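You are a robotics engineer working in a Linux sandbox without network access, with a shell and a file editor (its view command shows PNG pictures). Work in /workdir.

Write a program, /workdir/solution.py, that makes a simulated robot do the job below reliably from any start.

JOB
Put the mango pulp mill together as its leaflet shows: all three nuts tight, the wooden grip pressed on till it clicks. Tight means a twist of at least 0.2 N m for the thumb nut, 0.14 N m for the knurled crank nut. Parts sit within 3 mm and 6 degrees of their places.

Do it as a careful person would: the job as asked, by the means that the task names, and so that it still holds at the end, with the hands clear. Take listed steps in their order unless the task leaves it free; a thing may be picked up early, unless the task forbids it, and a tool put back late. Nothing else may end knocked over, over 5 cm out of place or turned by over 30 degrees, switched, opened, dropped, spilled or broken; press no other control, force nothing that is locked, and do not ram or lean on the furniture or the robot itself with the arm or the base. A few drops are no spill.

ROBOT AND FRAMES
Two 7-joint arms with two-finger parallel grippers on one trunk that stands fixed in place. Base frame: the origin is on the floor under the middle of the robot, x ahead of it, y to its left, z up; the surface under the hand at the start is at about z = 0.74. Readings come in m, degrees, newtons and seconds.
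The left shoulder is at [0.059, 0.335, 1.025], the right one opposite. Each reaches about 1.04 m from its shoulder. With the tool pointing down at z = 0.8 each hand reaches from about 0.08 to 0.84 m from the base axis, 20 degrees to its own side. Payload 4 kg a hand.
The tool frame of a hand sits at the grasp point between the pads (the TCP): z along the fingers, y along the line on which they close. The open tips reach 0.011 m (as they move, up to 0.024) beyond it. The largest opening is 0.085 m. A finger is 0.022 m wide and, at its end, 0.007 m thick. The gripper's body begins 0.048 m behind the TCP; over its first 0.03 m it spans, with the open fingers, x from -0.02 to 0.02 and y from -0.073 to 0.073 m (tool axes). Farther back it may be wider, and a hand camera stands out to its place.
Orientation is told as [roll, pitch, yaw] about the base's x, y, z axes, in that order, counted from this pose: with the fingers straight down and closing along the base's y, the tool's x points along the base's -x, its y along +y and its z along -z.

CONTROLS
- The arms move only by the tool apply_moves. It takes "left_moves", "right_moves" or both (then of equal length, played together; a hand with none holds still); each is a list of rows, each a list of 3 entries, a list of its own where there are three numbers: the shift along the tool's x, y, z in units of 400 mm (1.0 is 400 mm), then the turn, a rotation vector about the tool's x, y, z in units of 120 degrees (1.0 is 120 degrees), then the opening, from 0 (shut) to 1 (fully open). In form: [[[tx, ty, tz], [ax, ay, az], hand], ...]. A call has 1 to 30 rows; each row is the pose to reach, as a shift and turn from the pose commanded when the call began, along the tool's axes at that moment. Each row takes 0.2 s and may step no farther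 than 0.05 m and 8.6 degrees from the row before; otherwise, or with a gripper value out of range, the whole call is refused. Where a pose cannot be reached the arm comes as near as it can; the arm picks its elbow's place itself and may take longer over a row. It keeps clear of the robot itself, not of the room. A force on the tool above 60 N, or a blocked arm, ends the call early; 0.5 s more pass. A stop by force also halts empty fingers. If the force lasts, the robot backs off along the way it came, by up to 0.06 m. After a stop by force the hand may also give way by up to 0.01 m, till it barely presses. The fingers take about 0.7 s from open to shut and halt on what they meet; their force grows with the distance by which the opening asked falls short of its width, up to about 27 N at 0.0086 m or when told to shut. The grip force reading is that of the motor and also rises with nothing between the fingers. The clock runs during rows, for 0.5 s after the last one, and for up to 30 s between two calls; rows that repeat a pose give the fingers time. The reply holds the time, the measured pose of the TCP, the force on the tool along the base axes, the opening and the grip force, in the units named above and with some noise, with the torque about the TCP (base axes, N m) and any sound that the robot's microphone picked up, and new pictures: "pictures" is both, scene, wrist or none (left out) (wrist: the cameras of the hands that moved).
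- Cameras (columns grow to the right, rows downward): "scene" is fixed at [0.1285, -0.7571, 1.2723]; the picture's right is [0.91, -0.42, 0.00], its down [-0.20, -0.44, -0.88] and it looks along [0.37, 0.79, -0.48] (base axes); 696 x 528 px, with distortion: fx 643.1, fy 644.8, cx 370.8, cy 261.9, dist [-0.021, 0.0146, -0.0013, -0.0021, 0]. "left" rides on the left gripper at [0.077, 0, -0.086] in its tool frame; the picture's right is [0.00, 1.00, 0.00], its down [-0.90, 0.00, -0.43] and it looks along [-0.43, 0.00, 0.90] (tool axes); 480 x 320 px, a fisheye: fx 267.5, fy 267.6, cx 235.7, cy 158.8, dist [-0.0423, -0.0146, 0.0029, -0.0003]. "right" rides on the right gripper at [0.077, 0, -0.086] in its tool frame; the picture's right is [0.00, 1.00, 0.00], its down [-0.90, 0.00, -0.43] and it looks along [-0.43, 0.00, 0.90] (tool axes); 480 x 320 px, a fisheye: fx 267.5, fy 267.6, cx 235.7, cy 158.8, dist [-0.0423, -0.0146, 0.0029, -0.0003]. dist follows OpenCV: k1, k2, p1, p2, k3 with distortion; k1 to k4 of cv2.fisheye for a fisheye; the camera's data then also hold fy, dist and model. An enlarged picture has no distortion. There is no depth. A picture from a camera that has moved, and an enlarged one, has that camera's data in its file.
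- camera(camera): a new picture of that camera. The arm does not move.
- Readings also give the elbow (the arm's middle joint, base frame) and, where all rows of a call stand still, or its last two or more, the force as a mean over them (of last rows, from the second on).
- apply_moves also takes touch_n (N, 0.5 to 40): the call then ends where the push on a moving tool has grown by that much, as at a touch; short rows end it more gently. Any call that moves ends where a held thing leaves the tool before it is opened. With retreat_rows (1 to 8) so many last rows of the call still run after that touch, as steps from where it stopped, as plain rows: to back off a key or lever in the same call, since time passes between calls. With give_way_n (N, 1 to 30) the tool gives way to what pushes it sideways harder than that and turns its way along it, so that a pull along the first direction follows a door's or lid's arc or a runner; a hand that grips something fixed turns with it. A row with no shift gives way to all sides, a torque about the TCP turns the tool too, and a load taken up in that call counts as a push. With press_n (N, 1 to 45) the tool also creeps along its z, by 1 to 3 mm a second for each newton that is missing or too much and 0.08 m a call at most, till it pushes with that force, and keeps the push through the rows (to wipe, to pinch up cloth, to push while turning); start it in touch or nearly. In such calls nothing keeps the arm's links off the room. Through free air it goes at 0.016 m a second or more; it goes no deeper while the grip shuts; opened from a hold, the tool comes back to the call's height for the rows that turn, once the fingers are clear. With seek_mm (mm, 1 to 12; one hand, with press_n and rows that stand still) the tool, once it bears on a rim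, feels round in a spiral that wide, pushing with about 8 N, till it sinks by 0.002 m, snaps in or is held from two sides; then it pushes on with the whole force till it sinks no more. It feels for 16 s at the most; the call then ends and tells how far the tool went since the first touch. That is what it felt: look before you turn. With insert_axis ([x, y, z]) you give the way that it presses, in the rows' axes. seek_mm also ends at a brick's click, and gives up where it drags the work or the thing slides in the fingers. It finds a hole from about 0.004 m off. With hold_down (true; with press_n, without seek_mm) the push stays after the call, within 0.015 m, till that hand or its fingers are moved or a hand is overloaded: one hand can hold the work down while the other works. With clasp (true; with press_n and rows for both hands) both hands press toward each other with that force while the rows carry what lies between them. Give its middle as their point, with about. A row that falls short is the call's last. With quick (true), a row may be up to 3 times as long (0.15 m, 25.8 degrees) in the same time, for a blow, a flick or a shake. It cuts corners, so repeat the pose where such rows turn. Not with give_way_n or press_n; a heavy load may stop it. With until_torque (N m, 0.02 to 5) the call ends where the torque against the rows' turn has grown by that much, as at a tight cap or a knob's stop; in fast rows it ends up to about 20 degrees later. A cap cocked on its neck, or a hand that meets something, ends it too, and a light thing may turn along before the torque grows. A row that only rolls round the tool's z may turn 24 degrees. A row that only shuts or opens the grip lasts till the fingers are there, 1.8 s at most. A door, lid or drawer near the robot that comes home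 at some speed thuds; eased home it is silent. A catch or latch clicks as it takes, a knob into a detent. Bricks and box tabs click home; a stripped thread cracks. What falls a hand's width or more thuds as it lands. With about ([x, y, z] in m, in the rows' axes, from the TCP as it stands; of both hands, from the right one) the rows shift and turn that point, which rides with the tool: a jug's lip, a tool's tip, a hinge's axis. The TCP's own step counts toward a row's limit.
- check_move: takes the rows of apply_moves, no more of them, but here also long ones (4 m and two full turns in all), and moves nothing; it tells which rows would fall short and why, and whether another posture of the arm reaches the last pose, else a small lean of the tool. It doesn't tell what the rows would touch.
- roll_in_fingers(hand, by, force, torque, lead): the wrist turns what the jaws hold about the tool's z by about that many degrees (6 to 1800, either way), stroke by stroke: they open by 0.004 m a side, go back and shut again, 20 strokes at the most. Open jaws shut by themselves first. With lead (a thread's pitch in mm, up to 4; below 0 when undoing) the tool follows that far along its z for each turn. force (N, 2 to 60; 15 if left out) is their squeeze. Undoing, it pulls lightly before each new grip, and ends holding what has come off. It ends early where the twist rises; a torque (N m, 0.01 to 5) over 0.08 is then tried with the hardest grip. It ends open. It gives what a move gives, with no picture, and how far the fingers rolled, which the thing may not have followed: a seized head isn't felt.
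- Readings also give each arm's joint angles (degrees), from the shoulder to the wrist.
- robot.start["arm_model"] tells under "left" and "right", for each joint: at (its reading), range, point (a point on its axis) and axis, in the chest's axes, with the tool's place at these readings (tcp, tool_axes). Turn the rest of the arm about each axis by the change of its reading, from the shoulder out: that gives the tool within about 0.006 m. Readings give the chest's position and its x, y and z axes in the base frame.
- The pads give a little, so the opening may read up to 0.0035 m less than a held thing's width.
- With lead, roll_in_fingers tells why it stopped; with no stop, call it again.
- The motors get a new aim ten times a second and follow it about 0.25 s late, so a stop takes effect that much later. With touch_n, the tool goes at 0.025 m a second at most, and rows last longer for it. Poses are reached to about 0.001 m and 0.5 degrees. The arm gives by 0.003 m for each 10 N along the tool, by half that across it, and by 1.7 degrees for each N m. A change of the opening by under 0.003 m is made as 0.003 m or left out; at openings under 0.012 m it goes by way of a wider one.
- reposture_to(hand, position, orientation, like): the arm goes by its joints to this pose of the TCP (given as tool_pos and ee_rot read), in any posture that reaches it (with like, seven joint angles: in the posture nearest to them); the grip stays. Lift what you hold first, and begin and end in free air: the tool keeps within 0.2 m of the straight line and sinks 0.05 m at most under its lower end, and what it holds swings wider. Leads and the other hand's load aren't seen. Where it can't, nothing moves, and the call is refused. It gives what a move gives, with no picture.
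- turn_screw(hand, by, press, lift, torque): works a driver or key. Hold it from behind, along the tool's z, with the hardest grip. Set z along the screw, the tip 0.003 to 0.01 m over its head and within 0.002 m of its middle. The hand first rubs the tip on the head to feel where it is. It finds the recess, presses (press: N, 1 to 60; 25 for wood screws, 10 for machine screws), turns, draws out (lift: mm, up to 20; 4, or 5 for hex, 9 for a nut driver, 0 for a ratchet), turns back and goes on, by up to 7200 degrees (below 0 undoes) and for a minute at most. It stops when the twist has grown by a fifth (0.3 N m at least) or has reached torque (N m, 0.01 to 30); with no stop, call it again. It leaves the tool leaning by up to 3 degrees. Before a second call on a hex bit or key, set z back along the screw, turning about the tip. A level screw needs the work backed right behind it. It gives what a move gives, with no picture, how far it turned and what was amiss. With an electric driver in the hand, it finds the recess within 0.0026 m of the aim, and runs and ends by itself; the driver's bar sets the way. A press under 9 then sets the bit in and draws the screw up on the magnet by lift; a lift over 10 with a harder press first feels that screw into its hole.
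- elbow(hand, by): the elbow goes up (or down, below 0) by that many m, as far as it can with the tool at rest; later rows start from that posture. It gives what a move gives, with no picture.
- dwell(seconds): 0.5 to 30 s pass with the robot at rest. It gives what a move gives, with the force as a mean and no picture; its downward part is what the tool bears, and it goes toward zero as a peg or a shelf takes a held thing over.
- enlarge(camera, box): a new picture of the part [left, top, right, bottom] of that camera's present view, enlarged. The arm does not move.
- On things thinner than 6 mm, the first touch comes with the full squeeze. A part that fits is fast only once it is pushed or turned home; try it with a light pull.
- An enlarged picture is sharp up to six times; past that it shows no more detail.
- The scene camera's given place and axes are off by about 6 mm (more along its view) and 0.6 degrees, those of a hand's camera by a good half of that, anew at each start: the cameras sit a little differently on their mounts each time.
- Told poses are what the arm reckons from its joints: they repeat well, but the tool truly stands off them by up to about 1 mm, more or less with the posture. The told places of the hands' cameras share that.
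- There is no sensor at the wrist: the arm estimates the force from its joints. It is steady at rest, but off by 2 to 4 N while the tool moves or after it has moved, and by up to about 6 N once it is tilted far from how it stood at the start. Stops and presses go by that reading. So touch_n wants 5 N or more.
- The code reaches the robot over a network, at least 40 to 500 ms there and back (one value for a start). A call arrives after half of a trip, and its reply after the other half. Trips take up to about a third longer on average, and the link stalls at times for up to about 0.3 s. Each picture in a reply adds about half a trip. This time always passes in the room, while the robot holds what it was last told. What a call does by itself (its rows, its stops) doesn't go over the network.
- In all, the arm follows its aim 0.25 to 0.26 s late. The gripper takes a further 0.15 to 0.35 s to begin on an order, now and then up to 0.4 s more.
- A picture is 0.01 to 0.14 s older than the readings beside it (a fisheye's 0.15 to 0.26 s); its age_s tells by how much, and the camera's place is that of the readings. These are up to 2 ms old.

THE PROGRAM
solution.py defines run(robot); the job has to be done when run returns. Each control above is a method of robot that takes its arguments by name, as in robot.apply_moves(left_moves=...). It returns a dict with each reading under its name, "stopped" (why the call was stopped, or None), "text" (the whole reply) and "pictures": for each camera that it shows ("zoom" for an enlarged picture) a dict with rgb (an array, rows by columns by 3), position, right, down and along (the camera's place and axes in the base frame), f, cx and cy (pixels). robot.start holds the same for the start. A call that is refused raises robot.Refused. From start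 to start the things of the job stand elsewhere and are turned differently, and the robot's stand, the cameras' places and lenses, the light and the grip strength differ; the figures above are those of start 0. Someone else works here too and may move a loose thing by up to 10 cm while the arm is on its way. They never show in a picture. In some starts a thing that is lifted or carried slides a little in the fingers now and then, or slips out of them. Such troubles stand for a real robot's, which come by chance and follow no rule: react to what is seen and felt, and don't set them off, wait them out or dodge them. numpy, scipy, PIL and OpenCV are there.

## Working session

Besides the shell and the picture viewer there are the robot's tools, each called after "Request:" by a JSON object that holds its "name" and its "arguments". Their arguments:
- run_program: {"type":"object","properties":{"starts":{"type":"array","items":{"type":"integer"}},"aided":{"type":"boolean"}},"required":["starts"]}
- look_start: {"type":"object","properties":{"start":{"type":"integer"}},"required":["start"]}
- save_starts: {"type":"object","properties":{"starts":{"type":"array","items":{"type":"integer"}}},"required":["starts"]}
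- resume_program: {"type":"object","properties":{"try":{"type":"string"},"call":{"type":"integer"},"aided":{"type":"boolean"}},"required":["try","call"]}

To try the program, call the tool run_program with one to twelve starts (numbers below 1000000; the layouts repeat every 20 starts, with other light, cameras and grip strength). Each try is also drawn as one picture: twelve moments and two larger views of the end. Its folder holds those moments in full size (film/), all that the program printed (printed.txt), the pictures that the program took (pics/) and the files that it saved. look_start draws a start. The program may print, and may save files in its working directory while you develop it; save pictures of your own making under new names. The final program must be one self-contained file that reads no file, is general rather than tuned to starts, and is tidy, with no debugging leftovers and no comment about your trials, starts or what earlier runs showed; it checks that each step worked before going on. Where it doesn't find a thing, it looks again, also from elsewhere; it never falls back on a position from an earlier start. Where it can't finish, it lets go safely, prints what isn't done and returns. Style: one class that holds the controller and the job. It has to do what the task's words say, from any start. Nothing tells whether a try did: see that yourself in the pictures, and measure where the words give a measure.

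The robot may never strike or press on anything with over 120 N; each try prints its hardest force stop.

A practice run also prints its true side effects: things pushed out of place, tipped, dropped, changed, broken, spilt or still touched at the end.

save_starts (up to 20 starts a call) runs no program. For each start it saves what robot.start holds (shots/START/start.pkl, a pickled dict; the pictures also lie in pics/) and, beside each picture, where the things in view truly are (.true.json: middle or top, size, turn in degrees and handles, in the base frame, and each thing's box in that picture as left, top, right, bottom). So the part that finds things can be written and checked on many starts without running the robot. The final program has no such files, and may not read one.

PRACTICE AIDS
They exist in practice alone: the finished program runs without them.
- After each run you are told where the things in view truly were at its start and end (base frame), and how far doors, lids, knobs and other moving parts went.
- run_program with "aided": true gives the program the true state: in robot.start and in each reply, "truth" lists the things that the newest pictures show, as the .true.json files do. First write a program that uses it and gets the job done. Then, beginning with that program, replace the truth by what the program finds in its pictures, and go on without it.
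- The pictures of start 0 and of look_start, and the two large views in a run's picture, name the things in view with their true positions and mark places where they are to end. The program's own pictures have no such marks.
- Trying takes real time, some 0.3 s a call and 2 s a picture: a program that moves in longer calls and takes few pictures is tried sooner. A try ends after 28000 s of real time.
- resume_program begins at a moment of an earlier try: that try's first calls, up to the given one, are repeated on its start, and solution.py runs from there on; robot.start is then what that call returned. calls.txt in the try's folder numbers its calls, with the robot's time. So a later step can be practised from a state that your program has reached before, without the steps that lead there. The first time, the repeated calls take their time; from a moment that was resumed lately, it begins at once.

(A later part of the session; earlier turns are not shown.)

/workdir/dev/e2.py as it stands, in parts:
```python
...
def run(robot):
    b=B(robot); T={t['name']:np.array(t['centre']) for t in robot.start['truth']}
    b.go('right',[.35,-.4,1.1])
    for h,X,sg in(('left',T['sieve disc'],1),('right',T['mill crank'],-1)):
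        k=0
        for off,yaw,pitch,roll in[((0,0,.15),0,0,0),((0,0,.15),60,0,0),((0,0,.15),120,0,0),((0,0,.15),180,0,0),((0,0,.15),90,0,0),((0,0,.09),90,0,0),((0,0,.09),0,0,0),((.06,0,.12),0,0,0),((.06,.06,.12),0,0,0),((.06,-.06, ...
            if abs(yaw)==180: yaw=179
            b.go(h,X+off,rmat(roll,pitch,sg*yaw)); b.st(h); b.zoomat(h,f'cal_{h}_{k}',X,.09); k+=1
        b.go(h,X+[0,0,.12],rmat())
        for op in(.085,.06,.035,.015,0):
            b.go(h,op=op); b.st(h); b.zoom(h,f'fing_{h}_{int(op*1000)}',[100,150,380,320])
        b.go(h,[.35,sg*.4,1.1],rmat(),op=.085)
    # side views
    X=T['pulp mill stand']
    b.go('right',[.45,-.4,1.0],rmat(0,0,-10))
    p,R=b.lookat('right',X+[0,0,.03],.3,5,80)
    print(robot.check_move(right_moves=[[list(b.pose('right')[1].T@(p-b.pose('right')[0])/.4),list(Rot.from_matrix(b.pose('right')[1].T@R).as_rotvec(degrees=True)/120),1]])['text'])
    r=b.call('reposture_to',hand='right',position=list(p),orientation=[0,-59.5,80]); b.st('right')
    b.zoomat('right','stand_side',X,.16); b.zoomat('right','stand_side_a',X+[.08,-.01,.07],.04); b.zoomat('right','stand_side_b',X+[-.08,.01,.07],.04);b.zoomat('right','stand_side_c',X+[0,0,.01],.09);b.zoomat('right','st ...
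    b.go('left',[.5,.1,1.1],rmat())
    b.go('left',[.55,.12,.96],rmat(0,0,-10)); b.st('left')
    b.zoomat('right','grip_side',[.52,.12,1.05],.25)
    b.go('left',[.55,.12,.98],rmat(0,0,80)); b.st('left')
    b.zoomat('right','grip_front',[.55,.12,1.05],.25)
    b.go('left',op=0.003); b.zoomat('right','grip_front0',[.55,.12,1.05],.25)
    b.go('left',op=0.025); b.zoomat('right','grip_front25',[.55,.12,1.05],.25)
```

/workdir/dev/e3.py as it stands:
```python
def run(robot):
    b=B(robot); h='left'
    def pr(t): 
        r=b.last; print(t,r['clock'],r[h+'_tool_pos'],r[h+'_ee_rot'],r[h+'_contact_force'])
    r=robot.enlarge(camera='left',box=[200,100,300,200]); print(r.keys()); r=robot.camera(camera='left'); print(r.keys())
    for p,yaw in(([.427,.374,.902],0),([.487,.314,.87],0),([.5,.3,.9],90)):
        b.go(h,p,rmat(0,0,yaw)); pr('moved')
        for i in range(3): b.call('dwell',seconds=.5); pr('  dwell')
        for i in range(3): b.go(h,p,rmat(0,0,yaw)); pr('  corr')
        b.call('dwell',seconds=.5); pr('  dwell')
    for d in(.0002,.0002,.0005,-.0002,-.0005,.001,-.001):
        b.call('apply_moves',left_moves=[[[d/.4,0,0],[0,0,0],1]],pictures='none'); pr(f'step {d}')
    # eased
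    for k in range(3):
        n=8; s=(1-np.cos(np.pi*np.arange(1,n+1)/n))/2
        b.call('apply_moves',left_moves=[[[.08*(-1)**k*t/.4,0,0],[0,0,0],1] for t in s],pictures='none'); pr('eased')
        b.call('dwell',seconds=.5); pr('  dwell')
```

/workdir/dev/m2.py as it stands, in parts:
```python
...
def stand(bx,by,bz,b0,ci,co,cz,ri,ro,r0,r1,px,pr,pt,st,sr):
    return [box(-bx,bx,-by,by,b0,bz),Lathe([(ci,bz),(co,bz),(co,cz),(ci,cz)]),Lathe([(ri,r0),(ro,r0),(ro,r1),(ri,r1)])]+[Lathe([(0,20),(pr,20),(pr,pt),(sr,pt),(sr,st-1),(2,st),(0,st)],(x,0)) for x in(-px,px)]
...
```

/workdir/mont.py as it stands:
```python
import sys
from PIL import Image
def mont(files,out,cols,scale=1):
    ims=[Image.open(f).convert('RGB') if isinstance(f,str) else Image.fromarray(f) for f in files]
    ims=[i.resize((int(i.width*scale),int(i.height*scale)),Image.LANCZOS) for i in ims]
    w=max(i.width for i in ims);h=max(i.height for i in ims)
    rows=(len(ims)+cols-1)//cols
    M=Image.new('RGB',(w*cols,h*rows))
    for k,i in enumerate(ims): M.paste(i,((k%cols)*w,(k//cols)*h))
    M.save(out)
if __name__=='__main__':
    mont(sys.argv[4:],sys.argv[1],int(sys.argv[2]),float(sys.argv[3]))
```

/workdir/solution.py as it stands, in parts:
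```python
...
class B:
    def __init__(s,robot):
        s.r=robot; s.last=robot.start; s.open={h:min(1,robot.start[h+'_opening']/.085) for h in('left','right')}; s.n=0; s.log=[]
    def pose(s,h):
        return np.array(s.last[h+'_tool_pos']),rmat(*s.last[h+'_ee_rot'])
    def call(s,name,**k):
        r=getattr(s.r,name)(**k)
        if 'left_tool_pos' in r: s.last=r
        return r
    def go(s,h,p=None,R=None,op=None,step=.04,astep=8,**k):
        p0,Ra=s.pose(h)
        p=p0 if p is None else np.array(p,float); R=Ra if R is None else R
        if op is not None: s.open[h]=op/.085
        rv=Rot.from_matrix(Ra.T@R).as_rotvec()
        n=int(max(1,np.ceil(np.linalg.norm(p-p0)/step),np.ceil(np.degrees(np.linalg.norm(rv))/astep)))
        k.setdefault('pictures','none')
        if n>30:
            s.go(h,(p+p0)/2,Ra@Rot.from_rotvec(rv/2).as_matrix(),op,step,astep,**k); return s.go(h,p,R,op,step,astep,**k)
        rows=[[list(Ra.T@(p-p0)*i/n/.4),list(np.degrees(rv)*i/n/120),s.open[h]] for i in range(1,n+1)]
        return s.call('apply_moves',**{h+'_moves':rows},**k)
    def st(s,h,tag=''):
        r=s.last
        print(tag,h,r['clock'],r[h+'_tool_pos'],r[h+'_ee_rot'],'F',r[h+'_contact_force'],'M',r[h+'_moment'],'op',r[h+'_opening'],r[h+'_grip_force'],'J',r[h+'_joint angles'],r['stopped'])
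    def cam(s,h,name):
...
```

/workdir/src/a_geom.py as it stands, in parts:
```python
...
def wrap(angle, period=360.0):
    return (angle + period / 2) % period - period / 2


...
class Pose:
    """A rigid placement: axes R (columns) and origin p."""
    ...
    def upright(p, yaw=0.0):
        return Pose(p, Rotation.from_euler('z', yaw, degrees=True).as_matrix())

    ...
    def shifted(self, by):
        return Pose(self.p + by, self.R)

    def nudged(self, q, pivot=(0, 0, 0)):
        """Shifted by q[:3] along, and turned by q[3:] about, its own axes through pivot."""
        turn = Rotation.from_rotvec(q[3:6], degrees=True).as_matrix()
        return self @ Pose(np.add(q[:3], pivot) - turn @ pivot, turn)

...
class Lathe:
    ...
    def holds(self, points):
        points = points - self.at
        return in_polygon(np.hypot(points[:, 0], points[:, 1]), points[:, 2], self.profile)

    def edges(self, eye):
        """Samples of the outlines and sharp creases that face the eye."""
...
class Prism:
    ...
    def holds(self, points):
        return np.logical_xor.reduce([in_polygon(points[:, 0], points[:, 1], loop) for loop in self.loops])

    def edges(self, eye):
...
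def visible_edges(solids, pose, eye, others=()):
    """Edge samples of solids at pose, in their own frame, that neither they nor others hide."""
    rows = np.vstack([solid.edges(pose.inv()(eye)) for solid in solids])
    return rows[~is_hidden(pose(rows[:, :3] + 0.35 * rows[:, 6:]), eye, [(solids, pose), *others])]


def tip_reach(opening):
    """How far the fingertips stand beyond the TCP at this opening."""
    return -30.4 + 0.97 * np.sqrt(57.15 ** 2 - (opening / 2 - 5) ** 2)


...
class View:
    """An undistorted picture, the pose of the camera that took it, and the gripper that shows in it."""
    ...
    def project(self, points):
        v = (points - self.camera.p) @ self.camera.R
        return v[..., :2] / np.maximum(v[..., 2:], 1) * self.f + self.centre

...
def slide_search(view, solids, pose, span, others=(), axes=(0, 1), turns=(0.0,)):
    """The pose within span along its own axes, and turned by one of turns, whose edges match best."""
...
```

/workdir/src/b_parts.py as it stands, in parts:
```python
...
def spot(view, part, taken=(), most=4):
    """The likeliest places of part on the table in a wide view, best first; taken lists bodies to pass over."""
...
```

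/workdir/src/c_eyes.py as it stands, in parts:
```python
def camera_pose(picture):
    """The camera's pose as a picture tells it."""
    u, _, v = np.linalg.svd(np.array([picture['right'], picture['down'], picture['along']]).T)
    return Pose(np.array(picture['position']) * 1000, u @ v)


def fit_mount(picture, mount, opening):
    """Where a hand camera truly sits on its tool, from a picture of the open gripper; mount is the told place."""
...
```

```bash
cd /workdir; cat > src/d_job.py <<'E'


class Failed(Exception):
    """A step did not work."""


LEFT, RIGHT = 'left', 'right'
SIDE = {LEFT: 1, RIGHT: -1}
OPEN = 85.0


class MillJob:
    """The controller and the job."""

    def __init__(self, robot):
        self.robot = robot
        self.reading = robot.start
        self.lens = {hand: robot.start['pictures'][hand] for hand in SIDE}
        self.mount = {hand: self.tool(hand).inv() @ camera_pose(self.lens[hand]) for hand in SIDE}
        self.opening = {hand: OPEN for hand in SIDE}
        self.held = {hand: None for hand in SIDE}
        self.stand = None
        self.mounted = []
        self.seen = {}

    # ---- Moving ----

    def call(self, control, **arguments):
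        reply = getattr(self.robot, control)(**arguments)
        if 'left_tool_pos' in reply:
            self.reading = reply
        return reply

    def tool(self, hand):
        roll, pitch, yaw = self.reading[hand + '_ee_rot']
        return Pose.tool(np.array(self.reading[hand + '_tool_pos']) * 1000, yaw, pitch, roll)

    def width(self, hand):
        return self.reading[hand + '_opening'] * 1000

    def force(self, hand):
        return np.array(self.reading[hand + '_contact_force'])

    @staticmethod
    def angles(hand, pose):
        """Yaw, pitch and roll of a tool pose, the yaw counted the way round that this wrist can turn."""
        roll, pitch, yaw = Rotation.from_matrix(pose.R @ FINGERS_DOWN).as_euler('xyz', degrees=True)
        return np.array([wrap(yaw - 130 * SIDE[hand]) + 130 * SIDE[hand], pitch, roll])

    def play(self, hand, poses, **options):
        """One call of apply_moves that takes the tool through poses."""
        back = self.tool(hand).inv()
        rows = [[(step.p / 400).tolist(), (Rotation.from_matrix(step.R).as_rotvec(degrees=True) / 120).tolist(),
                 float(np.clip(self.opening[hand] / OPEN, 0, 1))] for step in (back @ pose for pose in poses)]
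        return self.call('apply_moves', **{hand + '_moves': rows}, pictures='none', **options)

    def move(self, hand, goal, stride=45.0, rest=0, **options):
        """Moves the tool straight to goal, by stride mm a row at the most, and rests there for some rows."""
        while True:
            start = self.tool(hand)
            angles, turn = self.angles(hand, start), self.angles(hand, goal) - self.angles(hand, start)
            need = max(np.linalg.norm(goal.p - start.p) / stride, np.abs(turn).sum() / 8.0)
            share = min(1.0, 20 / max(need, 1e-6))
            speeds = np.ones(int(np.ceil(need * share + 1e-6)))
            if stride > 5:
                speeds = np.r_[0.3, 0.7, speeds[2:], 0.7, 0.3] if need > 0.3 else speeds
            shares = np.r_[np.cumsum(speeds) / speeds.sum(), np.ones(rest if share == 1 else 0)] * share
            reply = self.play(hand, [Pose.tool(start.p + s * (goal.p - start.p), *(angles + s * turn)) for s in shares],
                              **options)
            if share == 1 or reply['stopped']:
                return reply
            if np.linalg.norm(self.tool(hand).p - start.p - share * (goal.p - start.p)) > 40:
                raise Failed(f'the {hand} arm cannot reach its goal')

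    def settle(self, hand, goal, within=0.4, tries=5):
        """Moves to goal and corrects for the joints' friction till the tool is this near."""
        for attempt in range(tries):
            miss = goal.p - self.tool(hand).p
            turn = Rotation.from_matrix(goal.R @ self.tool(hand).R.T).as_rotvec(degrees=True)
            if np.linalg.norm(miss[:2]) < within and abs(miss[2]) < 1 and np.abs(turn).max() < 0.35:
                return
            self.move(hand, goal.shifted(-0.35 * miss * (np.linalg.norm(miss) < 1.5)), stride=15, rest=2)

    def set_opening(self, hand, opening):
        self.opening[hand] = opening
        return self.play(hand, [self.tool(hand)] * 2)

    def travel(self, hand, goal, height):
        """Rises to height, crosses over and comes down to goal."""
        here = self.tool(hand)
        height = max(height, goal.p[2])
        if here.p[2] < height - 5:
            self.move(hand, Pose([*here.p[:2], height], here.R))
        if height > goal.p[2] + 5:
            self.move(hand, Pose([*goal.p[:2], height], goal.R))
        self.move(hand, goal, rest=3)

    # ---- Seeing ----

    def snap(self, hand, centre, half):
        """An enlarged picture about a direction of the hand's camera; both are tangents of angles."""
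        lens = self.lens[hand]
        ends = np.array([centre - np.array([half, 0]), centre + np.array([half, 0])])
        radius = np.linalg.norm(ends, axis=1, keepdims=True) + 1e-9
        angle = np.arctan(radius)
        bent = angle * (1 + sum(k * angle ** (2 * i + 2) for i, k in enumerate(lens['dist'])))
        (left, top), (right, bottom) = ends / radius * bent * lens['f'] + [lens['cx'], lens['cy']]
        rows, columns = lens['rgb'].shape[:2]
        row = np.clip((top + bottom) / 2, 12, rows - 12)
        box_ = [np.clip(left, 0, columns - 40), row - 12, np.clip(right, 40, columns), row + 12]
        return self.call('enlarge', camera=hand, box=[int(round(v)) for v in box_])['pictures']['zoom']

    def look(self, hand, points, margin=10.0):
        """A view that takes in these points with a margin."""
        tool = self.tool(hand)
        camera = tool @ self.mount[hand]
        rays = camera.inv()(np.reshape(points, (-1, 3)))
        depth = np.maximum(rays[:, 2:], 30)
        low = np.maximum(((rays[:, :2] - margin) / depth).min(0), [-1.0, -0.9])
        high = np.minimum(((rays[:, :2] + margin) / depth).max(0), [1.0, 0.9])
        picture = self.snap(hand, (low + high) / 2, np.clip((high - low).max() / 2, 0.15, 0.85))
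        return View(picture, camera, tool, self.width(hand))

    def look_at(self, hand, bodies, margin=10.0):
        eye = (self.tool(hand) @ self.mount[hand]).p
        return self.look(hand, np.vstack([pose(solid.edges(pose.inv()(eye))[:, :3])
                                          for solids, pose in bodies for solid in solids]), margin)

    def calibrate(self, hand):
        """Finds how the hand's camera sits on its mount, by how the open gripper shows in it."""
        for shift in (0, 60, -60):
            self.travel(hand, Pose.tool([400 + shift, SIDE[hand] * 290, 1090], SIDE[hand] * 10), 1090)
            fit = fit_mount(self.snap(hand, np.array([0, 0.4]), 0.6), self.mount[hand], self.width(hand))
            if fit.support > 0.8:
                self.mount[hand] = fit.pose
                return
        raise Failed(f'the {hand} camera could not be calibrated')

    def bodies(self, hand=None):
        """The stand, what is mounted on it, and what the hand holds."""
        found = [(STAND.solids, self.stand)] if self.stand else []
        found += [(part.solids, self.stand @ pose) for part, pose in self.mounted]
        if hand and self.held[hand]:
            found.append((self.held[hand][0].solids, self.tool(hand) @ self.held[hand][1]))
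        return found

    def refine(self, hand, part, pose, span):
        """Looks closely for a loose part within span of pose."""
        view = self.look_at(hand, [(part.solids, pose)], span + 4)
        others = [] if part is STAND else self.bodies()
        turns = np.arange(-6, 6.1, 2) if part.period and span > 5 else (0.0,)
        pose = slide_search(view, part.solids, pose, span, others, turns=turns)
        return fit_edges([view], part.solids, pose, [3, 3, 1.0, 0, 0, 3 * bool(part.period)], others)

    def survey(self, hand, part):
        """Finds a part on the table, from one lookout after another."""
        for x, y in ((400, 290), (480, 200), (340, 150), (480, 400)):
            self.travel(hand, Pose.tool([x, SIDE[hand] * y, 1090], SIDE[hand] * 10), 1090)
            tool = self.tool(hand)
            view = View(self.snap(hand, np.array([0, -0.05]), 0.75), tool @ self.mount[hand], tool, self.width(hand))
            for _, pose in spot(view, part, self.bodies()):
                fit = self.refine(hand, part, pose, 9)
                if fit.support > 0.7:
                    return fit.pose
        raise Failed(f'the {part.name} was not found')

    def find_stand(self):
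        hand = LEFT
        self.stand = None
        self.travel(hand, Pose.tool([420, 60, 1090], 10), 1090)
        tool = self.tool(hand)
        view = View(self.snap(hand, np.array([0, 0.05]), 0.7), tool @ self.mount[hand], tool, self.width(hand))
        for _, pose in spot(view, STAND):
            pose = slide_search(view, STAND.solids, pose, 4, turns=np.arange(0, 180, 3))
            fit = self.refine(hand, STAND, pose, 6)
            if fit.support > 0.6:
                self.stand = fit.pose
                return
        raise Failed('the stand was not found')
E
cat > dev/dbg.py <<'E'


# ======== development only ========
import pickle, time
_LOG=open('log.txt','w'); _N=[0,0]; _JOB=[None]
def log(*a):
    _LOG.write(' '.join(str(np.round(x,2).tolist()) if isinstance(x,(np.ndarray,float)) else str(x) for x in a)+'\n'); _LOG.flush()
def ps(P):
    e=Rotation.from_matrix(P.R if P.R[2,2]>0 else P.R@FINGERS_DOWN).as_euler('xyz',degrees=True)
    return '(%.1f %.1f %.1f | %.1f %.1f %.1f)'%(*P.p,*e)
_call=MillJob.call
def _c(self,control,**k):
    _JOB[0]=self; r=_call(self,control,**k); _N[0]+=1
    if control in('enlarge','camera'): self.truth=r.get('truth'); return r
    if 'left_tool_pos' not in r: return r
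    for h in ([k['hand']] if 'hand' in k else [h for h in SIDE if h+'_moves' in k] or SIDE):
        extra=[l for l in r['text'].split('\n') if not l.startswith(('clock','left_','right_','chest'))]
        o={a:b for a,b in k.items() if a not in('left_moves','right_moves','pictures','hand')}
        log(f"  #{_N[0]} t{r['clock']:.0f} {h[0]} {control[:5]}",o or '',ps(self.tool(h)),'F',r[h+'_contact_force'],'Mz',r[h+'_moment'][2],'w %.1f'%self.width(h),'j7 %.0f'%r[h+'_joint angles'][6],*extra)
    return r
MillJob.call=_c
_fit=fit_edges
def overlay(v,solids,pose,others):
    im=(255*(v.rgb/255)**.8).astype(np.uint8).copy(); rows=visible_edges(solids,pose,v.camera.p,[v.gripper,*others])
    for u in v.project(pose(rows[:,:3])): cv2.circle(im,tuple(int(round(a*16)) for a in np.clip(u,-999,999)),10,(255,0,255),-1,cv2.LINE_AA,4)
    return im
def fit_edges(views,solids,pose,spread,others=(),**k):
    r=_fit(views,solids,pose,spread,others,**k); _N[1]+=1
    name=next((p.name for p in globals().values() if isinstance(p,Part) and any(s is solids[0] for s in p.solids)),'?')
    log(f'  FIT{_N[1]} {name}',ps(r.pose),'d',r.pose.p-(k.get('prior') or pose).p,'sup %.2f n %d'%(r.support,r.count))
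    im=overlay(views[-1],solids,r.pose,others); cv2.putText(im,f'{_N[1]} {name} {r.support:.2f}',(4,16),0,.55,(255,255,0),1,cv2.LINE_AA)
    cv2.imwrite(f'fit{_N[1]:03d}.jpg',im[:,:,::-1],[1,92])
    pickle.dump(dict(views=[(v.rgb.astype(np.uint8),v.f,v.centre,v.camera.p,v.camera.R,v.tool.p,v.tool.R,v.width) for v in views],name=name,pose=(r.pose.p,r.pose.R),start=(pose.p,pose.R),
        mounted=[(p.name,q.p,q.R) for p,q in _JOB[0].mounted],stand=_JOB[0].stand and (_JOB[0].stand.p,_JOB[0].stand.R)),open(f'fit{_N[1]:03d}.pkl','wb'))
    return r
_vi=View.__init__
def _v(self,picture,camera,tool,opening): _vi(self,picture,camera,tool,opening); self.width=opening
View.__init__=_v
def shot(job,name,cam='scene',X=None,size=200):
    if X is None: p=job.call('camera',camera=cam)['pictures'][cam]
    else:
        c=job.robot.start['pictures']['scene']; v=camera_pose(c).inv()(X); u=v[:2]/v[2]*c['f']+[c['cx'],c['cy']]; w=size/2/v[2]*c['f']; H,W=c['rgb'].shape[:2]
        p=job.call('enlarge',camera='scene',box=[int(max(0,u[0]-w*1.3)),int(max(0,u[1]-w)),int(min(W,u[0]+w*1.3)),int(min(H,u[1]+w))])['pictures']['zoom']
    cv2.imwrite(name+'.jpg',p['rgb'][:,:,::-1])
def truth(job,*names):
    for t in getattr(job,'truth',None) or []:
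        if not names or any(n in t['name'] for n in names): log('  TRUE',t['name'],t['centre'],'yaw',t['yaw'],'tilt',t['tilt'],t['foot_top_z'])
E
cat > dev/x1.py <<'E'
def take(j,hand,part,yaw,grip_z,w,off=(0,0),roll=0,pose=None,squeeze=0):
    pose=pose or j.survey(hand,part)
    def G(pose):
        y=yaw if not part.period or part is PADDLE else pose.yaw+wrap(yaw-pose.yaw,180)
        T=Pose.tool(Pose.upright(pose.p,y)([*off,grip_z]),y,0,roll)
        return T.nudged([0,0,-tip_reach(w),0,0,0])
    j.opening[hand]=min(85,w+24); up=part.height-grip_z+20
    j.travel(hand,G(pose).shifted(up*UP),1000)
    pose=j.refine(hand,part,pose,5).pose; g=G(pose)
    j.settle(hand,g.shifted((up-15)*UP),1); j.move(hand,g,stride=5,touch_n=10); j.settle(hand,g)
    j.set_opening(hand,squeeze); held=j.tool(hand).inv()@pose; log('HELD',part.name,ps(held))
    j.move(hand,g.shifted(40*UP),stride=15,rest=3); j.held[hand]=(part,held); inhand(j,hand)
def inhand(j,hand):
    part,held=j.held[hand]; P=j.tool(hand)@held; v=j.look_at(hand,[(part.solids,P)],6)
    r=fit_edges([v],part.solids,P,[1.5,1.5,1,2,2,2*bool(part.period)],pivot=held.inv().p); held=j.tool(hand).inv()@r.pose; j.held[hand]=(part,held); log('INHAND',ps(held))
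def restand(j,hand):
    v=j.look_at(hand,[(STAND.solids,j.stand)],5); o=j.bodies(hand)[1:]
    j.stand=fit_edges([v],STAND.solids,slide_search(v,STAND.solids,j.stand,4,o),[3,3,1.5,0,0,2],o).pose
def put(j,hand,seat,yaw,hover,slow=12,over=2,keep=False,**k):
    part,held=j.held[hand]
    def G():
        P=j.stand@seat
        if not part.period: P=P.nudged([0,0,0,0,0,wrap(yaw-(P@held.inv()).yaw)])
        return P@held.inv()
    j.travel(hand,G().shifted(max(hover,0)*UP),j.stand.p[2]+215-held.inv().p[2]*0+held.p[2])
    restand(j,hand); inhand(j,hand); part,held=j.held[hand]; g=G(); log('GOAL',ps(g))
    j.settle(hand,g.shifted(slow*UP)); j.move(hand,g.shifted(-over*UP),stride=1.2,touch_n=7,**k); log('END',j.tool(hand).p-g.p)
    return g
def release(j,hand,seat,more=10,up=60):
    part,held=j.held[hand]; j.set_opening(hand,j.width(hand)+more); j.held[hand]=None
    j.move(hand,j.tool(hand).shifted(up*UP),stride=15,rest=3)
    P=j.stand@seat; v=j.look_at(hand,[(part.solids,P)],6); o=j.bodies()
    r=fit_edges([v],part.solids,slide_search(v,part.solids,P,4,o),[3,3,3,2,2,5*bool(part.period)],o); rel=j.stand.inv()@r.pose; log('SEAT',part.name,ps(rel)); j.mounted.append((part,rel)); truth(j)
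def run(robot):
    j=MillJob(robot)
    j.calibrate(RIGHT); j.calibrate(LEFT); j.find_stand(); sy=j.stand.yaw; y=sy+45+90*np.round((45-sy-45)/90)
    S=lambda z:Pose.upright((0,0,z))
    take(j,LEFT,CUP,30,48,58); put(j,LEFT,S(CUP_SEAT),y,110); shot(j,'s_cup',X=j.stand([0,0,90])); release(j,LEFT,S(CUP_SEAT),5,130)
    take(j,LEFT,HOPPER,30,52,3,(0,-51.8),10); put(j,LEFT,S(HOPPER_SEAT),y,50); shot(j,'s_hop',X=j.stand([0,0,120])); release(j,LEFT,S(HOPPER_SEAT),16,90)
    take(j,LEFT,SIEVE,30,5.5,20); put(j,LEFT,S(SIEVE_SEAT),y,60); release(j,LEFT,S(SIEVE_SEAT),12,90)
    take(j,LEFT,PADDLE,30,36,12); held=j.held[LEFT][1]; k=120*np.round((y-(j.stand@held.inv()).yaw)/120); seat=Pose.upright((0,0,PADDLE_SEAT),k)
    put(j,LEFT,seat,y,40,slow=20); release(j,LEFT,seat,16,70); shot(j,'s_pad',X=j.stand([0,0,140]))
    j.travel(LEFT,Pose.tool([400,350,1090],10),1090)
E
cat src/[a-d]_*.py dev/dbg.py dev/x1.py > solution.py
```

```text
(no output)
```

Request:
{"name": "run_program", "arguments": {"starts": [0], "aided": true}}

```text
start 0: the program ran to its end; ended at 179 s after 109 calls; force stops 0; side effects: none; picture: runs/007_start0/film.png
truly, at the start (base frame, m): pulp mill stand middle [0.506, -0.012, 0.832], turned -7.0 degrees; pulp cup middle [0.417, 0.249, 0.773], turned -90.0 degrees; mill hopper middle [0.572, 0.374, 0.779], turned -90.0 degrees; sieve disc middle [0.427, 0.374, 0.752], turned -90.0 degrees; mill paddle middle [0.547, 0.241, 0.787], turned -90.0 degrees; shaft sleeve middle [0.51, -0.181, 0.755], turned -92.0 degrees; mill bridge middle [0.582, -0.269, 0.772], turned -92.0 degrees; mill crank middle [0.507, -0.28, 0.759], turned -92.0 degrees; thumb nut middle [0.39, -0.182, 0.753], turned -92.0 degrees; thumb nut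 middle [0.388, -0.252, 0.753], turned -92.0 degrees; knurled crank nut middle [0.385, -0.332, 0.752], turned -92.0 degrees; crank grip middle [0.444, -0.349, 0.761], turned -92.0 degrees; mill bowl tray middle [0.502, 0.319, 0.747], turned -90.0 degrees; mill crank tray middle [0.482, -0.265, 0.754], turned -92.0 degrees; pulp mill leaflet middle [0.791, -0.051, 0.873], turned -83.0 degrees
truly, at the end (base frame, m): pulp mill stand middle [0.506, -0.012, 0.832], turned -7.0 degrees; pulp cup middle [0.505, -0.013, 0.783], turned -82.0 degrees; mill hopper middle [0.506, -0.013, 0.854], turned -83.0 degrees; sieve disc middle [0.506, -0.013, 0.858], turned -82.0 degrees; mill paddle middle [0.509, -0.02, 0.896], turned -67.0 degrees; shaft sleeve middle [0.51, -0.181, 0.755], turned -92.0 degrees; mill bridge middle [0.582, -0.269, 0.772], turned -92.0 degrees; mill crank middle [0.507, -0.28, 0.759], turned -92.0 degrees; thumb nut middle [0.39, -0.182, 0.753], turned -92.0 degrees; thumb nut middle [0.388, -0.252, 0.753], turned -92.0 degrees; knurled crank nut middle [0.385, -0.332, 0.752], turned -92.0 degrees; crank grip middle [0.444, -0.349, 0.761], turned -92.0 degrees; mill crank tray middle [0.482, -0.265, 0.754], turned -92.0 degrees; mill bowl tray middle [0.502, 0.319, 0.747], turned -90.0 degrees
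```

```bash
cd /workdir; R=$(ls -d runs/* | tail -1); grep -v '^  TRUE' $R/log.txt | grep -E -B1 '^[A-Z]|FIT|touch' | grep -v '^--' | cut -c1-210
```

```text
  #6 t9 l apply  (421.0 60.3 1088.9 | 0.1 -0.3 10.3) F [-0.4, -0.3, 0.7] Mz 0.11 w 85.1 j7 119 left joints allow a turn about the tool's z of: [90.0, -320.0]
  FIT1 stand (505.6 -12.8 739.1 | 0.0 0.0 172.7) d [0.96, -0.08, -0.91] sup 0.76 n 780
  #9 t17 l apply  (400.1 290.1 1090.4 | 0.1 -0.1 10.1) F [-0.2, -0.4, 0.6] Mz 0.26 w 85.1 j7 159 left joints allow a turn about the tool's z of: [20.0, -330.0]
  FIT2 cup (417.6 247.9 744.1 | 0.0 0.0 0.0) d [-0.04, 0.18, 0.13] sup 0.81 n 250
  #13 t22 l apply  (417.7 247.2 842.5 | -0.3 -0.1 30.3) F [0.6, 1.0, 1.4] Mz 0.16 w 82.5 j7 115 left joints allow a turn about the tool's z of: [110.0, -360.0]
  FIT3 cup (416.9 248.8 743.6 | 0.0 0.0 0.0) d [0.06, 0.17, -0.49] sup 0.86 n 242
  #15 t24 l apply  (417.0 248.4 826.1 | -0.3 -0.1 29.8) F [0.4, 0.4, 1.0] Mz 0.17 w 82.5 j7 114 left joints allow a turn about the tool's z of: [100.0, -360.0]
  #16 t26 l apply {'touch_n': 10} (416.7 248.8 812.2 | 0.1 0.2 29.8) F [0.5, 0.0, 1.0] Mz 0.22 w 82.5 j7 113 left joints allow a turn about the tool's z of: [100.0, -360.0]
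  #17 t28 l apply  (416.6 248.9 812.5 | 0.1 0.2 29.8) F [0.3, 0.4, 1.0] Mz 0.23 w 57.6 j7 113 left joints allow a turn about the tool's z of: [100.0, -360.0]
HELD cup (-0.5 -0.4 68.9 | -0.0 -0.2 29.8)
  #18 t30 l apply  (417.4 248.9 851.4 | 0.1 0.1 30.3) F [-1.0, -0.1, -0.9] Mz 0.18 w 57.6 j7 116 left joints allow a turn about the tool's z of: [110.0, -360.0]
  FIT4 cup (417.9 248.8 782.5 | 0.0 -0.1 0.5) d [0.0, 0.0, 0.0] sup 0.45 n 226
INHAND (-0.5 -0.4 68.9 | -0.0 -0.2 29.8)
  #22 t37 l apply  (505.4 -13.1 931.6 | 0.0 0.4 37.7) F [-0.4, -0.1, 1.0] Mz 0.15 w 57.6 j7 90 left joints allow a turn about the tool's z of: [100.0, -310.0]
  FIT5 stand (505.4 -12.8 739.6 | 0.0 0.0 172.3) d [-0.29, -0.85, 0.53] sup 0.83 n 523
  FIT6 cup (505.6 -13.4 862.7 | -0.2 0.1 7.9) d [-0.0, 0.0, 0.0] sup 0.50 n 226
INHAND (-0.5 -0.4 68.9 | -0.0 -0.2 29.8)
GOAL (505.1 -12.7 822.5 | 0.1 0.2 37.7)
  #25 t40 l apply  (504.7 -12.6 834.7 | 0.0 0.4 37.7) F [1.0, -0.3, 0.2] Mz 0.21 w 57.6 j7 87 left joints allow a turn about the tool's z of: [110.0, -320.0]
  #26 t44 l apply {'touch_n': 7} (505.7 -13.0 825.4 | -0.3 -0.1 37.7) F [-0.1, 0.8, 3.0] Mz 0.06 w 57.6 j7 86 left joints allow a turn about the tool's z of: [110.0, -320.0] stopped in row 12 (left hand): the f
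END [0.62, -0.29, 2.92]
  #29 t49 l apply  (505.2 -13.3 955.7 | 0.2 0.2 37.7) F [-0.9, 0.3, 0.4] Mz 0.06 w 62.7 j7 90 left joints allow a turn about the tool's z of: [100.0, -310.0]
  FIT7 cup (505.2 -12.6 754.1 | -0.2 0.2 172.3) d [0.06, 0.13, 0.51] sup 0.90 n 248
SEAT cup (0.2 -0.1 14.5 | -0.2 0.2 -0.0)
  #32 t54 l apply  (399.8 289.7 1090.1 | -0.1 -0.1 10.3) F [-1.2, -0.6, 0.3] Mz 0.07 w 62.7 j7 159 left joints allow a turn about the tool's z of: [20.0, -330.0]
  FIT8 hopper (571.9 372.6 744.3 | 0.0 0.0 0.0) d [-0.51, -0.29, 0.32] sup 0.70 n 390
  #36 t59 l apply  (600.2 324.8 859.6 | 9.9 -0.1 29.8) F [-0.4, 0.1, 0.9] Mz 0.21 w 26.8 j7 128 left joints allow a turn about the tool's z of: [60.0, -360.0]
  FIT9 hopper (572.4 373.3 743.9 | 0.0 0.0 0.0) d [0.08, 0.25, -0.39] sup 0.71 n 375
  #38 t62 l apply  (600.3 324.6 843.5 | 9.9 0.0 29.8) F [-0.5, -0.4, 1.4] Mz 0.08 w 26.8 j7 127 left joints allow a turn about the tool's z of: [60.0, -360.0]
  #39 t63 l apply {'touch_n': 10} (600.8 324.4 819.4 | 9.9 0.0 30.3) F [0.5, -0.2, 0.1] Mz 0.13 w 26.8 j7 126 left joints allow a turn about the tool's z of: [60.0, -360.0]
  #43 t69 l apply  (600.6 324.6 821.0 | 10.4 0.0 29.8) F [-0.5, 0.0, 1.5] Mz 0.03 w 4.4 j7 126 left joints allow a turn about the tool's z of: [60.0, -360.0]
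HELD hopper (0.3 41.4 86.0 | 9.0 -5.1 29.4)
  #44 t71 l apply  (600.0 325.1 859.9 | 10.0 -0.1 30.2) F [0.3, -0.6, 0.5] Mz 0.09 w 4.4 j7 127 left joints allow a turn about the tool's z of: [60.0, -360.0]
  FIT10 hopper (571.8 373.2 782.4 | -0.3 -0.3 0.4) d [0.0, 0.0, 0.0] sup 0.14 n 307
INHAND (0.3 41.4 86.0 | 9.0 -5.1 29.4)
  #48 t79 l apply  (539.8 -56.8 946.7 | 10.3 -0.3 37.7) F [0.3, -0.3, -0.8] Mz 0.15 w 4.4 j7 103 left joints allow a turn about the tool's z of: [80.0, -290.0]
  FIT11 stand (505.7 -12.4 739.9 | 0.0 0.0 172.7) d [0.23, 0.33, 0.3] sup 0.82 n 444
  FIT12 hopper (505.5 -12.3 869.5 | 0.1 -0.3 7.9) d [-0.0, 0.0, 0.0] sup 0.21 n 307
INHAND (0.3 41.4 86.0 | 9.0 -5.1 29.4)
GOAL (540.3 -56.8 897.0 | 10.4 0.0 37.7)
  #52 t84 l apply  (540.3 -56.9 908.6 | 10.6 -0.1 37.7) F [-0.5, 0.1, -0.8] Mz 0.13 w 4.4 j7 103 left joints allow a turn about the tool's z of: [80.0, -290.0]
  #53 t87 l apply {'touch_n': 7} (539.4 -56.0 896.0 | 10.9 0.0 37.8) F [-3.1, 0.7, 2.0] Mz 0.07 w 4.4 j7 103 left joints allow a turn about the tool's z of: [80.0, -300.0]
END [-0.92, 0.77, -0.98]
  #56 t92 l apply  (539.8 -56.8 985.4 | 10.2 0.2 37.8) F [-0.6, 0.2, 0.7] Mz 0.1 w 20.0 j7 103 left joints allow a turn about the tool's z of: [70.0, -290.0]
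  FIT13 hopper (506.4 -12.9 819.1 | -0.0 0.1 172.7) d [0.07, 0.4, -0.87] sup 0.69 n 400
SEAT hopper (-0.8 0.4 79.1 | -0.0 0.1 -0.0)
  #59 t97 l apply  (401.3 290.8 1089.3 | -0.0 -0.4 9.8) F [-0.3, 0.2, 0.9] Mz 0.21 w 20.0 j7 164 left joints allow a turn about the tool's z of: [10.0, -340.0]
  FIT14 sieve (427.7 373.0 743.9 | 0.0 0.0 0.0) d [-0.03, 0.18, -0.07] sup 0.84 n 223
  #63 t102 l apply  (427.9 372.5 805.7 | 0.1 0.2 29.9) F [0.6, 1.3, 1.9] Mz 0.09 w 44.0 j7 157 left joints allow a turn about the tool's z of: [80.0, -360.0]
  FIT15 sieve (427.1 373.6 743.8 | 0.0 0.0 0.0) d [0.12, -0.16, -0.09] sup 0.86 n 198
  #68 t108 l apply  (427.1 373.5 790.1 | -0.3 -0.1 29.9) F [0.0, 0.2, 0.2] Mz 0.01 w 44.0 j7 157 left joints allow a turn about the tool's z of: [80.0, -360.0]
  #69 t109 l apply {'touch_n': 10} (427.0 373.3 774.2 | 0.1 0.2 29.9) F [-1.0, -0.6, 0.1] Mz 0.13 w 44.0 j7 157 left joints allow a turn about the tool's z of: [80.0, -360.0]
  #70 t111 l apply  (427.0 373.4 774.4 | 0.1 0.2 29.9) F [-1.0, -0.7, 0.1] Mz 0.12 w 19.6 j7 157 left joints allow a turn about the tool's z of: [80.0, -360.0]
HELD sieve (-0.3 0.1 30.6 | -0.0 -0.2 29.9)
  #71 t113 l apply  (427.4 373.8 814.2 | 0.1 0.2 29.9) F [-1.5, 0.5, 0.0] Mz 0.21 w 19.6 j7 156 left joints allow a turn about the tool's z of: [80.0, -360.0]
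  FIT16 sieve (427.5 374.0 783.6 | -0.0 0.0 -0.0) d [-0.0, 0.0, 0.0] sup 0.58 n 154
INHAND (-0.3 0.1 30.6 | -0.0 -0.2 29.9)
  #75 t120 l apply  (506.3 -12.9 940.5 | 0.3 -0.1 37.6) F [0.1, -0.7, 0.7] Mz 0.01 w 19.6 j7 101 left joints allow a turn about the tool's z of: [100.0, -310.0]
  FIT17 stand (505.6 -12.9 740.5 | 0.0 0.0 172.6) d [-0.08, -0.45, 0.62] sup 0.83 n 252
  FIT18 sieve (506.4 -12.5 909.9 | 0.3 -0.2 7.7) d [-0.0, -0.0, -0.0] sup 0.62 n 154
INHAND (-0.3 0.1 30.6 | -0.0 -0.2 29.9)
GOAL (505.5 -13.1 881.6 | 0.1 0.2 37.7)
  #78 t124 l apply  (505.4 -12.9 894.0 | 0.1 0.4 37.6) F [-0.3, -0.6, 0.8] Mz -0.09 w 19.6 j7 101 left joints allow a turn about the tool's z of: [100.0, -320.0]
  #79 t127 l apply {'touch_n': 7} (505.7 -12.8 880.5 | 0.1 0.3 37.6) F [-0.1, 0.7, 1.9] Mz -0.01 w 19.6 j7 101 left joints allow a turn about the tool's z of: [110.0, -320.0]
END [0.18, 0.31, -1.09]
  #81 t131 l apply  (505.3 -13.4 969.9 | 0.1 0.3 37.6) F [-0.6, -0.2, 0.8] Mz 0.13 w 31.9 j7 101 left joints allow a turn about the tool's z of: [100.0, -310.0]
  FIT19 sieve (505.3 -12.9 850.0 | -0.1 0.2 172.6) d [0.34, 0.24, -1.04] sup 0.79 n 202
SEAT sieve (0.3 -0.0 109.5 | -0.1 0.2 -0.0)
  #84 t136 l apply  (399.1 289.8 1090.2 | 0.3 -0.1 10.2) F [0.4, -1.3, 0.6] Mz 0.16 w 31.9 j7 162 left joints allow a turn about the tool's z of: [10.0, -340.0]
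  FIT20 paddle (548.3 249.7 742.8 | 0.0 0.0 30.0) d [0.55, -0.31, -1.22] sup 0.80 n 476
  #88 t144 l apply  (548.8 249.5 874.4 | 0.2 -0.1 30.4) F [-0.5, -1.1, 1.5] Mz 0.1 w 36.1 j7 138 left joints allow a turn about the tool's z of: [80.0, -360.0]
  FIT21 paddle (546.9 250.2 744.3 | 0.0 0.0 29.7) d [-0.51, -0.26, 1.51] sup 0.80 n 429
  #90 t146 l apply  (546.5 250.9 860.5 | 0.1 -0.2 29.9) F [0.0, -0.9, 0.5] Mz -0.02 w 36.1 j7 138 left joints allow a turn about the tool's z of: [80.0, -360.0]
  #91 t149 l apply {'touch_n': 10} (547.2 249.3 804.8 | -0.1 0.3 29.9) F [-0.2, 1.8, 1.2] Mz -0.03 w 36.1 j7 139 left joints allow a turn about the tool's z of: [80.0, -360.0]
  #94 t153 l apply  (546.9 250.2 805.0 | 0.1 -0.2 29.9) F [-0.2, 0.8, 1.7] Mz -0.05 w 12.1 j7 138 left joints allow a turn about the tool's z of: [80.0, -360.0]
HELD paddle (0.2 -0.1 60.7 | 0.1 0.2 0.2)
  #95 t156 l apply  (546.2 250.3 844.7 | 0.1 -0.2 29.9) F [-0.1, -0.3, -0.8] Mz -0.06 w 12.1 j7 138 left joints allow a turn about the tool's z of: [80.0, -360.0]
  FIT22 paddle (546.2 250.3 784.0 | 0.0 0.0 29.7) d [0.0, 0.0, 0.0] sup 0.54 n 312
INHAND (0.2 -0.1 60.7 | 0.1 0.2 0.2)
  #99 t162 l apply  (505.2 -12.1 955.2 | 0.0 -0.3 52.9) F [-1.4, -0.4, 0.7] Mz 0.15 w 12.1 j7 89 left joints allow a turn about the tool's z of: [110.0, -300.0]
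  FIT23 stand (505.4 -12.5 739.7 | 0.0 0.0 172.6) d [-0.16, 0.38, -0.82] sup 0.85 n 358
  FIT24 paddle (505.4 -12.0 894.5 | -0.1 -0.1 52.7) d [0.0, 0.0, 0.0] sup 0.60 n 312
INHAND (0.2 -0.1 60.7 | 0.1 0.2 0.2)
GOAL (505.4 -12.6 914.4 | 0.1 -0.2 52.8)
  #102 t165 l apply  (505.2 -12.6 934.3 | 0.0 -0.3 52.9) F [-0.7, 0.6, 0.2] Mz 0.06 w 12.1 j7 89 left joints allow a turn about the tool's z of: [120.0, -300.0]
  #103 t169 l apply {'touch_n': 7} (505.6 -12.4 913.9 | 0.5 -0.2 52.9) F [-0.5, 1.2, 3.3] Mz 0.01 w 12.1 j7 89 left joints allow a turn about the tool's z of: [120.0, -300.0]
END [0.2, 0.17, -0.52]
  #105 t174 l apply  (505.2 -12.5 982.0 | 0.5 -0.2 52.9) F [-0.4, 0.2, 0.0] Mz 0.06 w 27.5 j7 89 left joints allow a turn about the tool's z of: [110.0, -300.0]
  FIT25 paddle (505.2 -12.2 853.6 | -0.1 -0.2 52.9) d [0.25, 0.01, -0.09] sup 0.80 n 413
SEAT paddle (0.2 -0.3 113.9 | -0.1 -0.2 -119.8)
```

```bash
cd /workdir; R=runs/007_start0; python mont.py v/a.png 4 0.8 $R/fit0{04,05,10,11,16,17,22,23,25}.jpg $R/s_{cup,hop,pad}.jpg; grep -m1 'stopped' $R/log.txt | cut -c150-
```

```text
's z of: [110.0, -320.0] stopped in row 12 (left hand): the force on the tool changed by as much as was asked; the commanded pose now lies on the row's line, as far along as the tool got
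```

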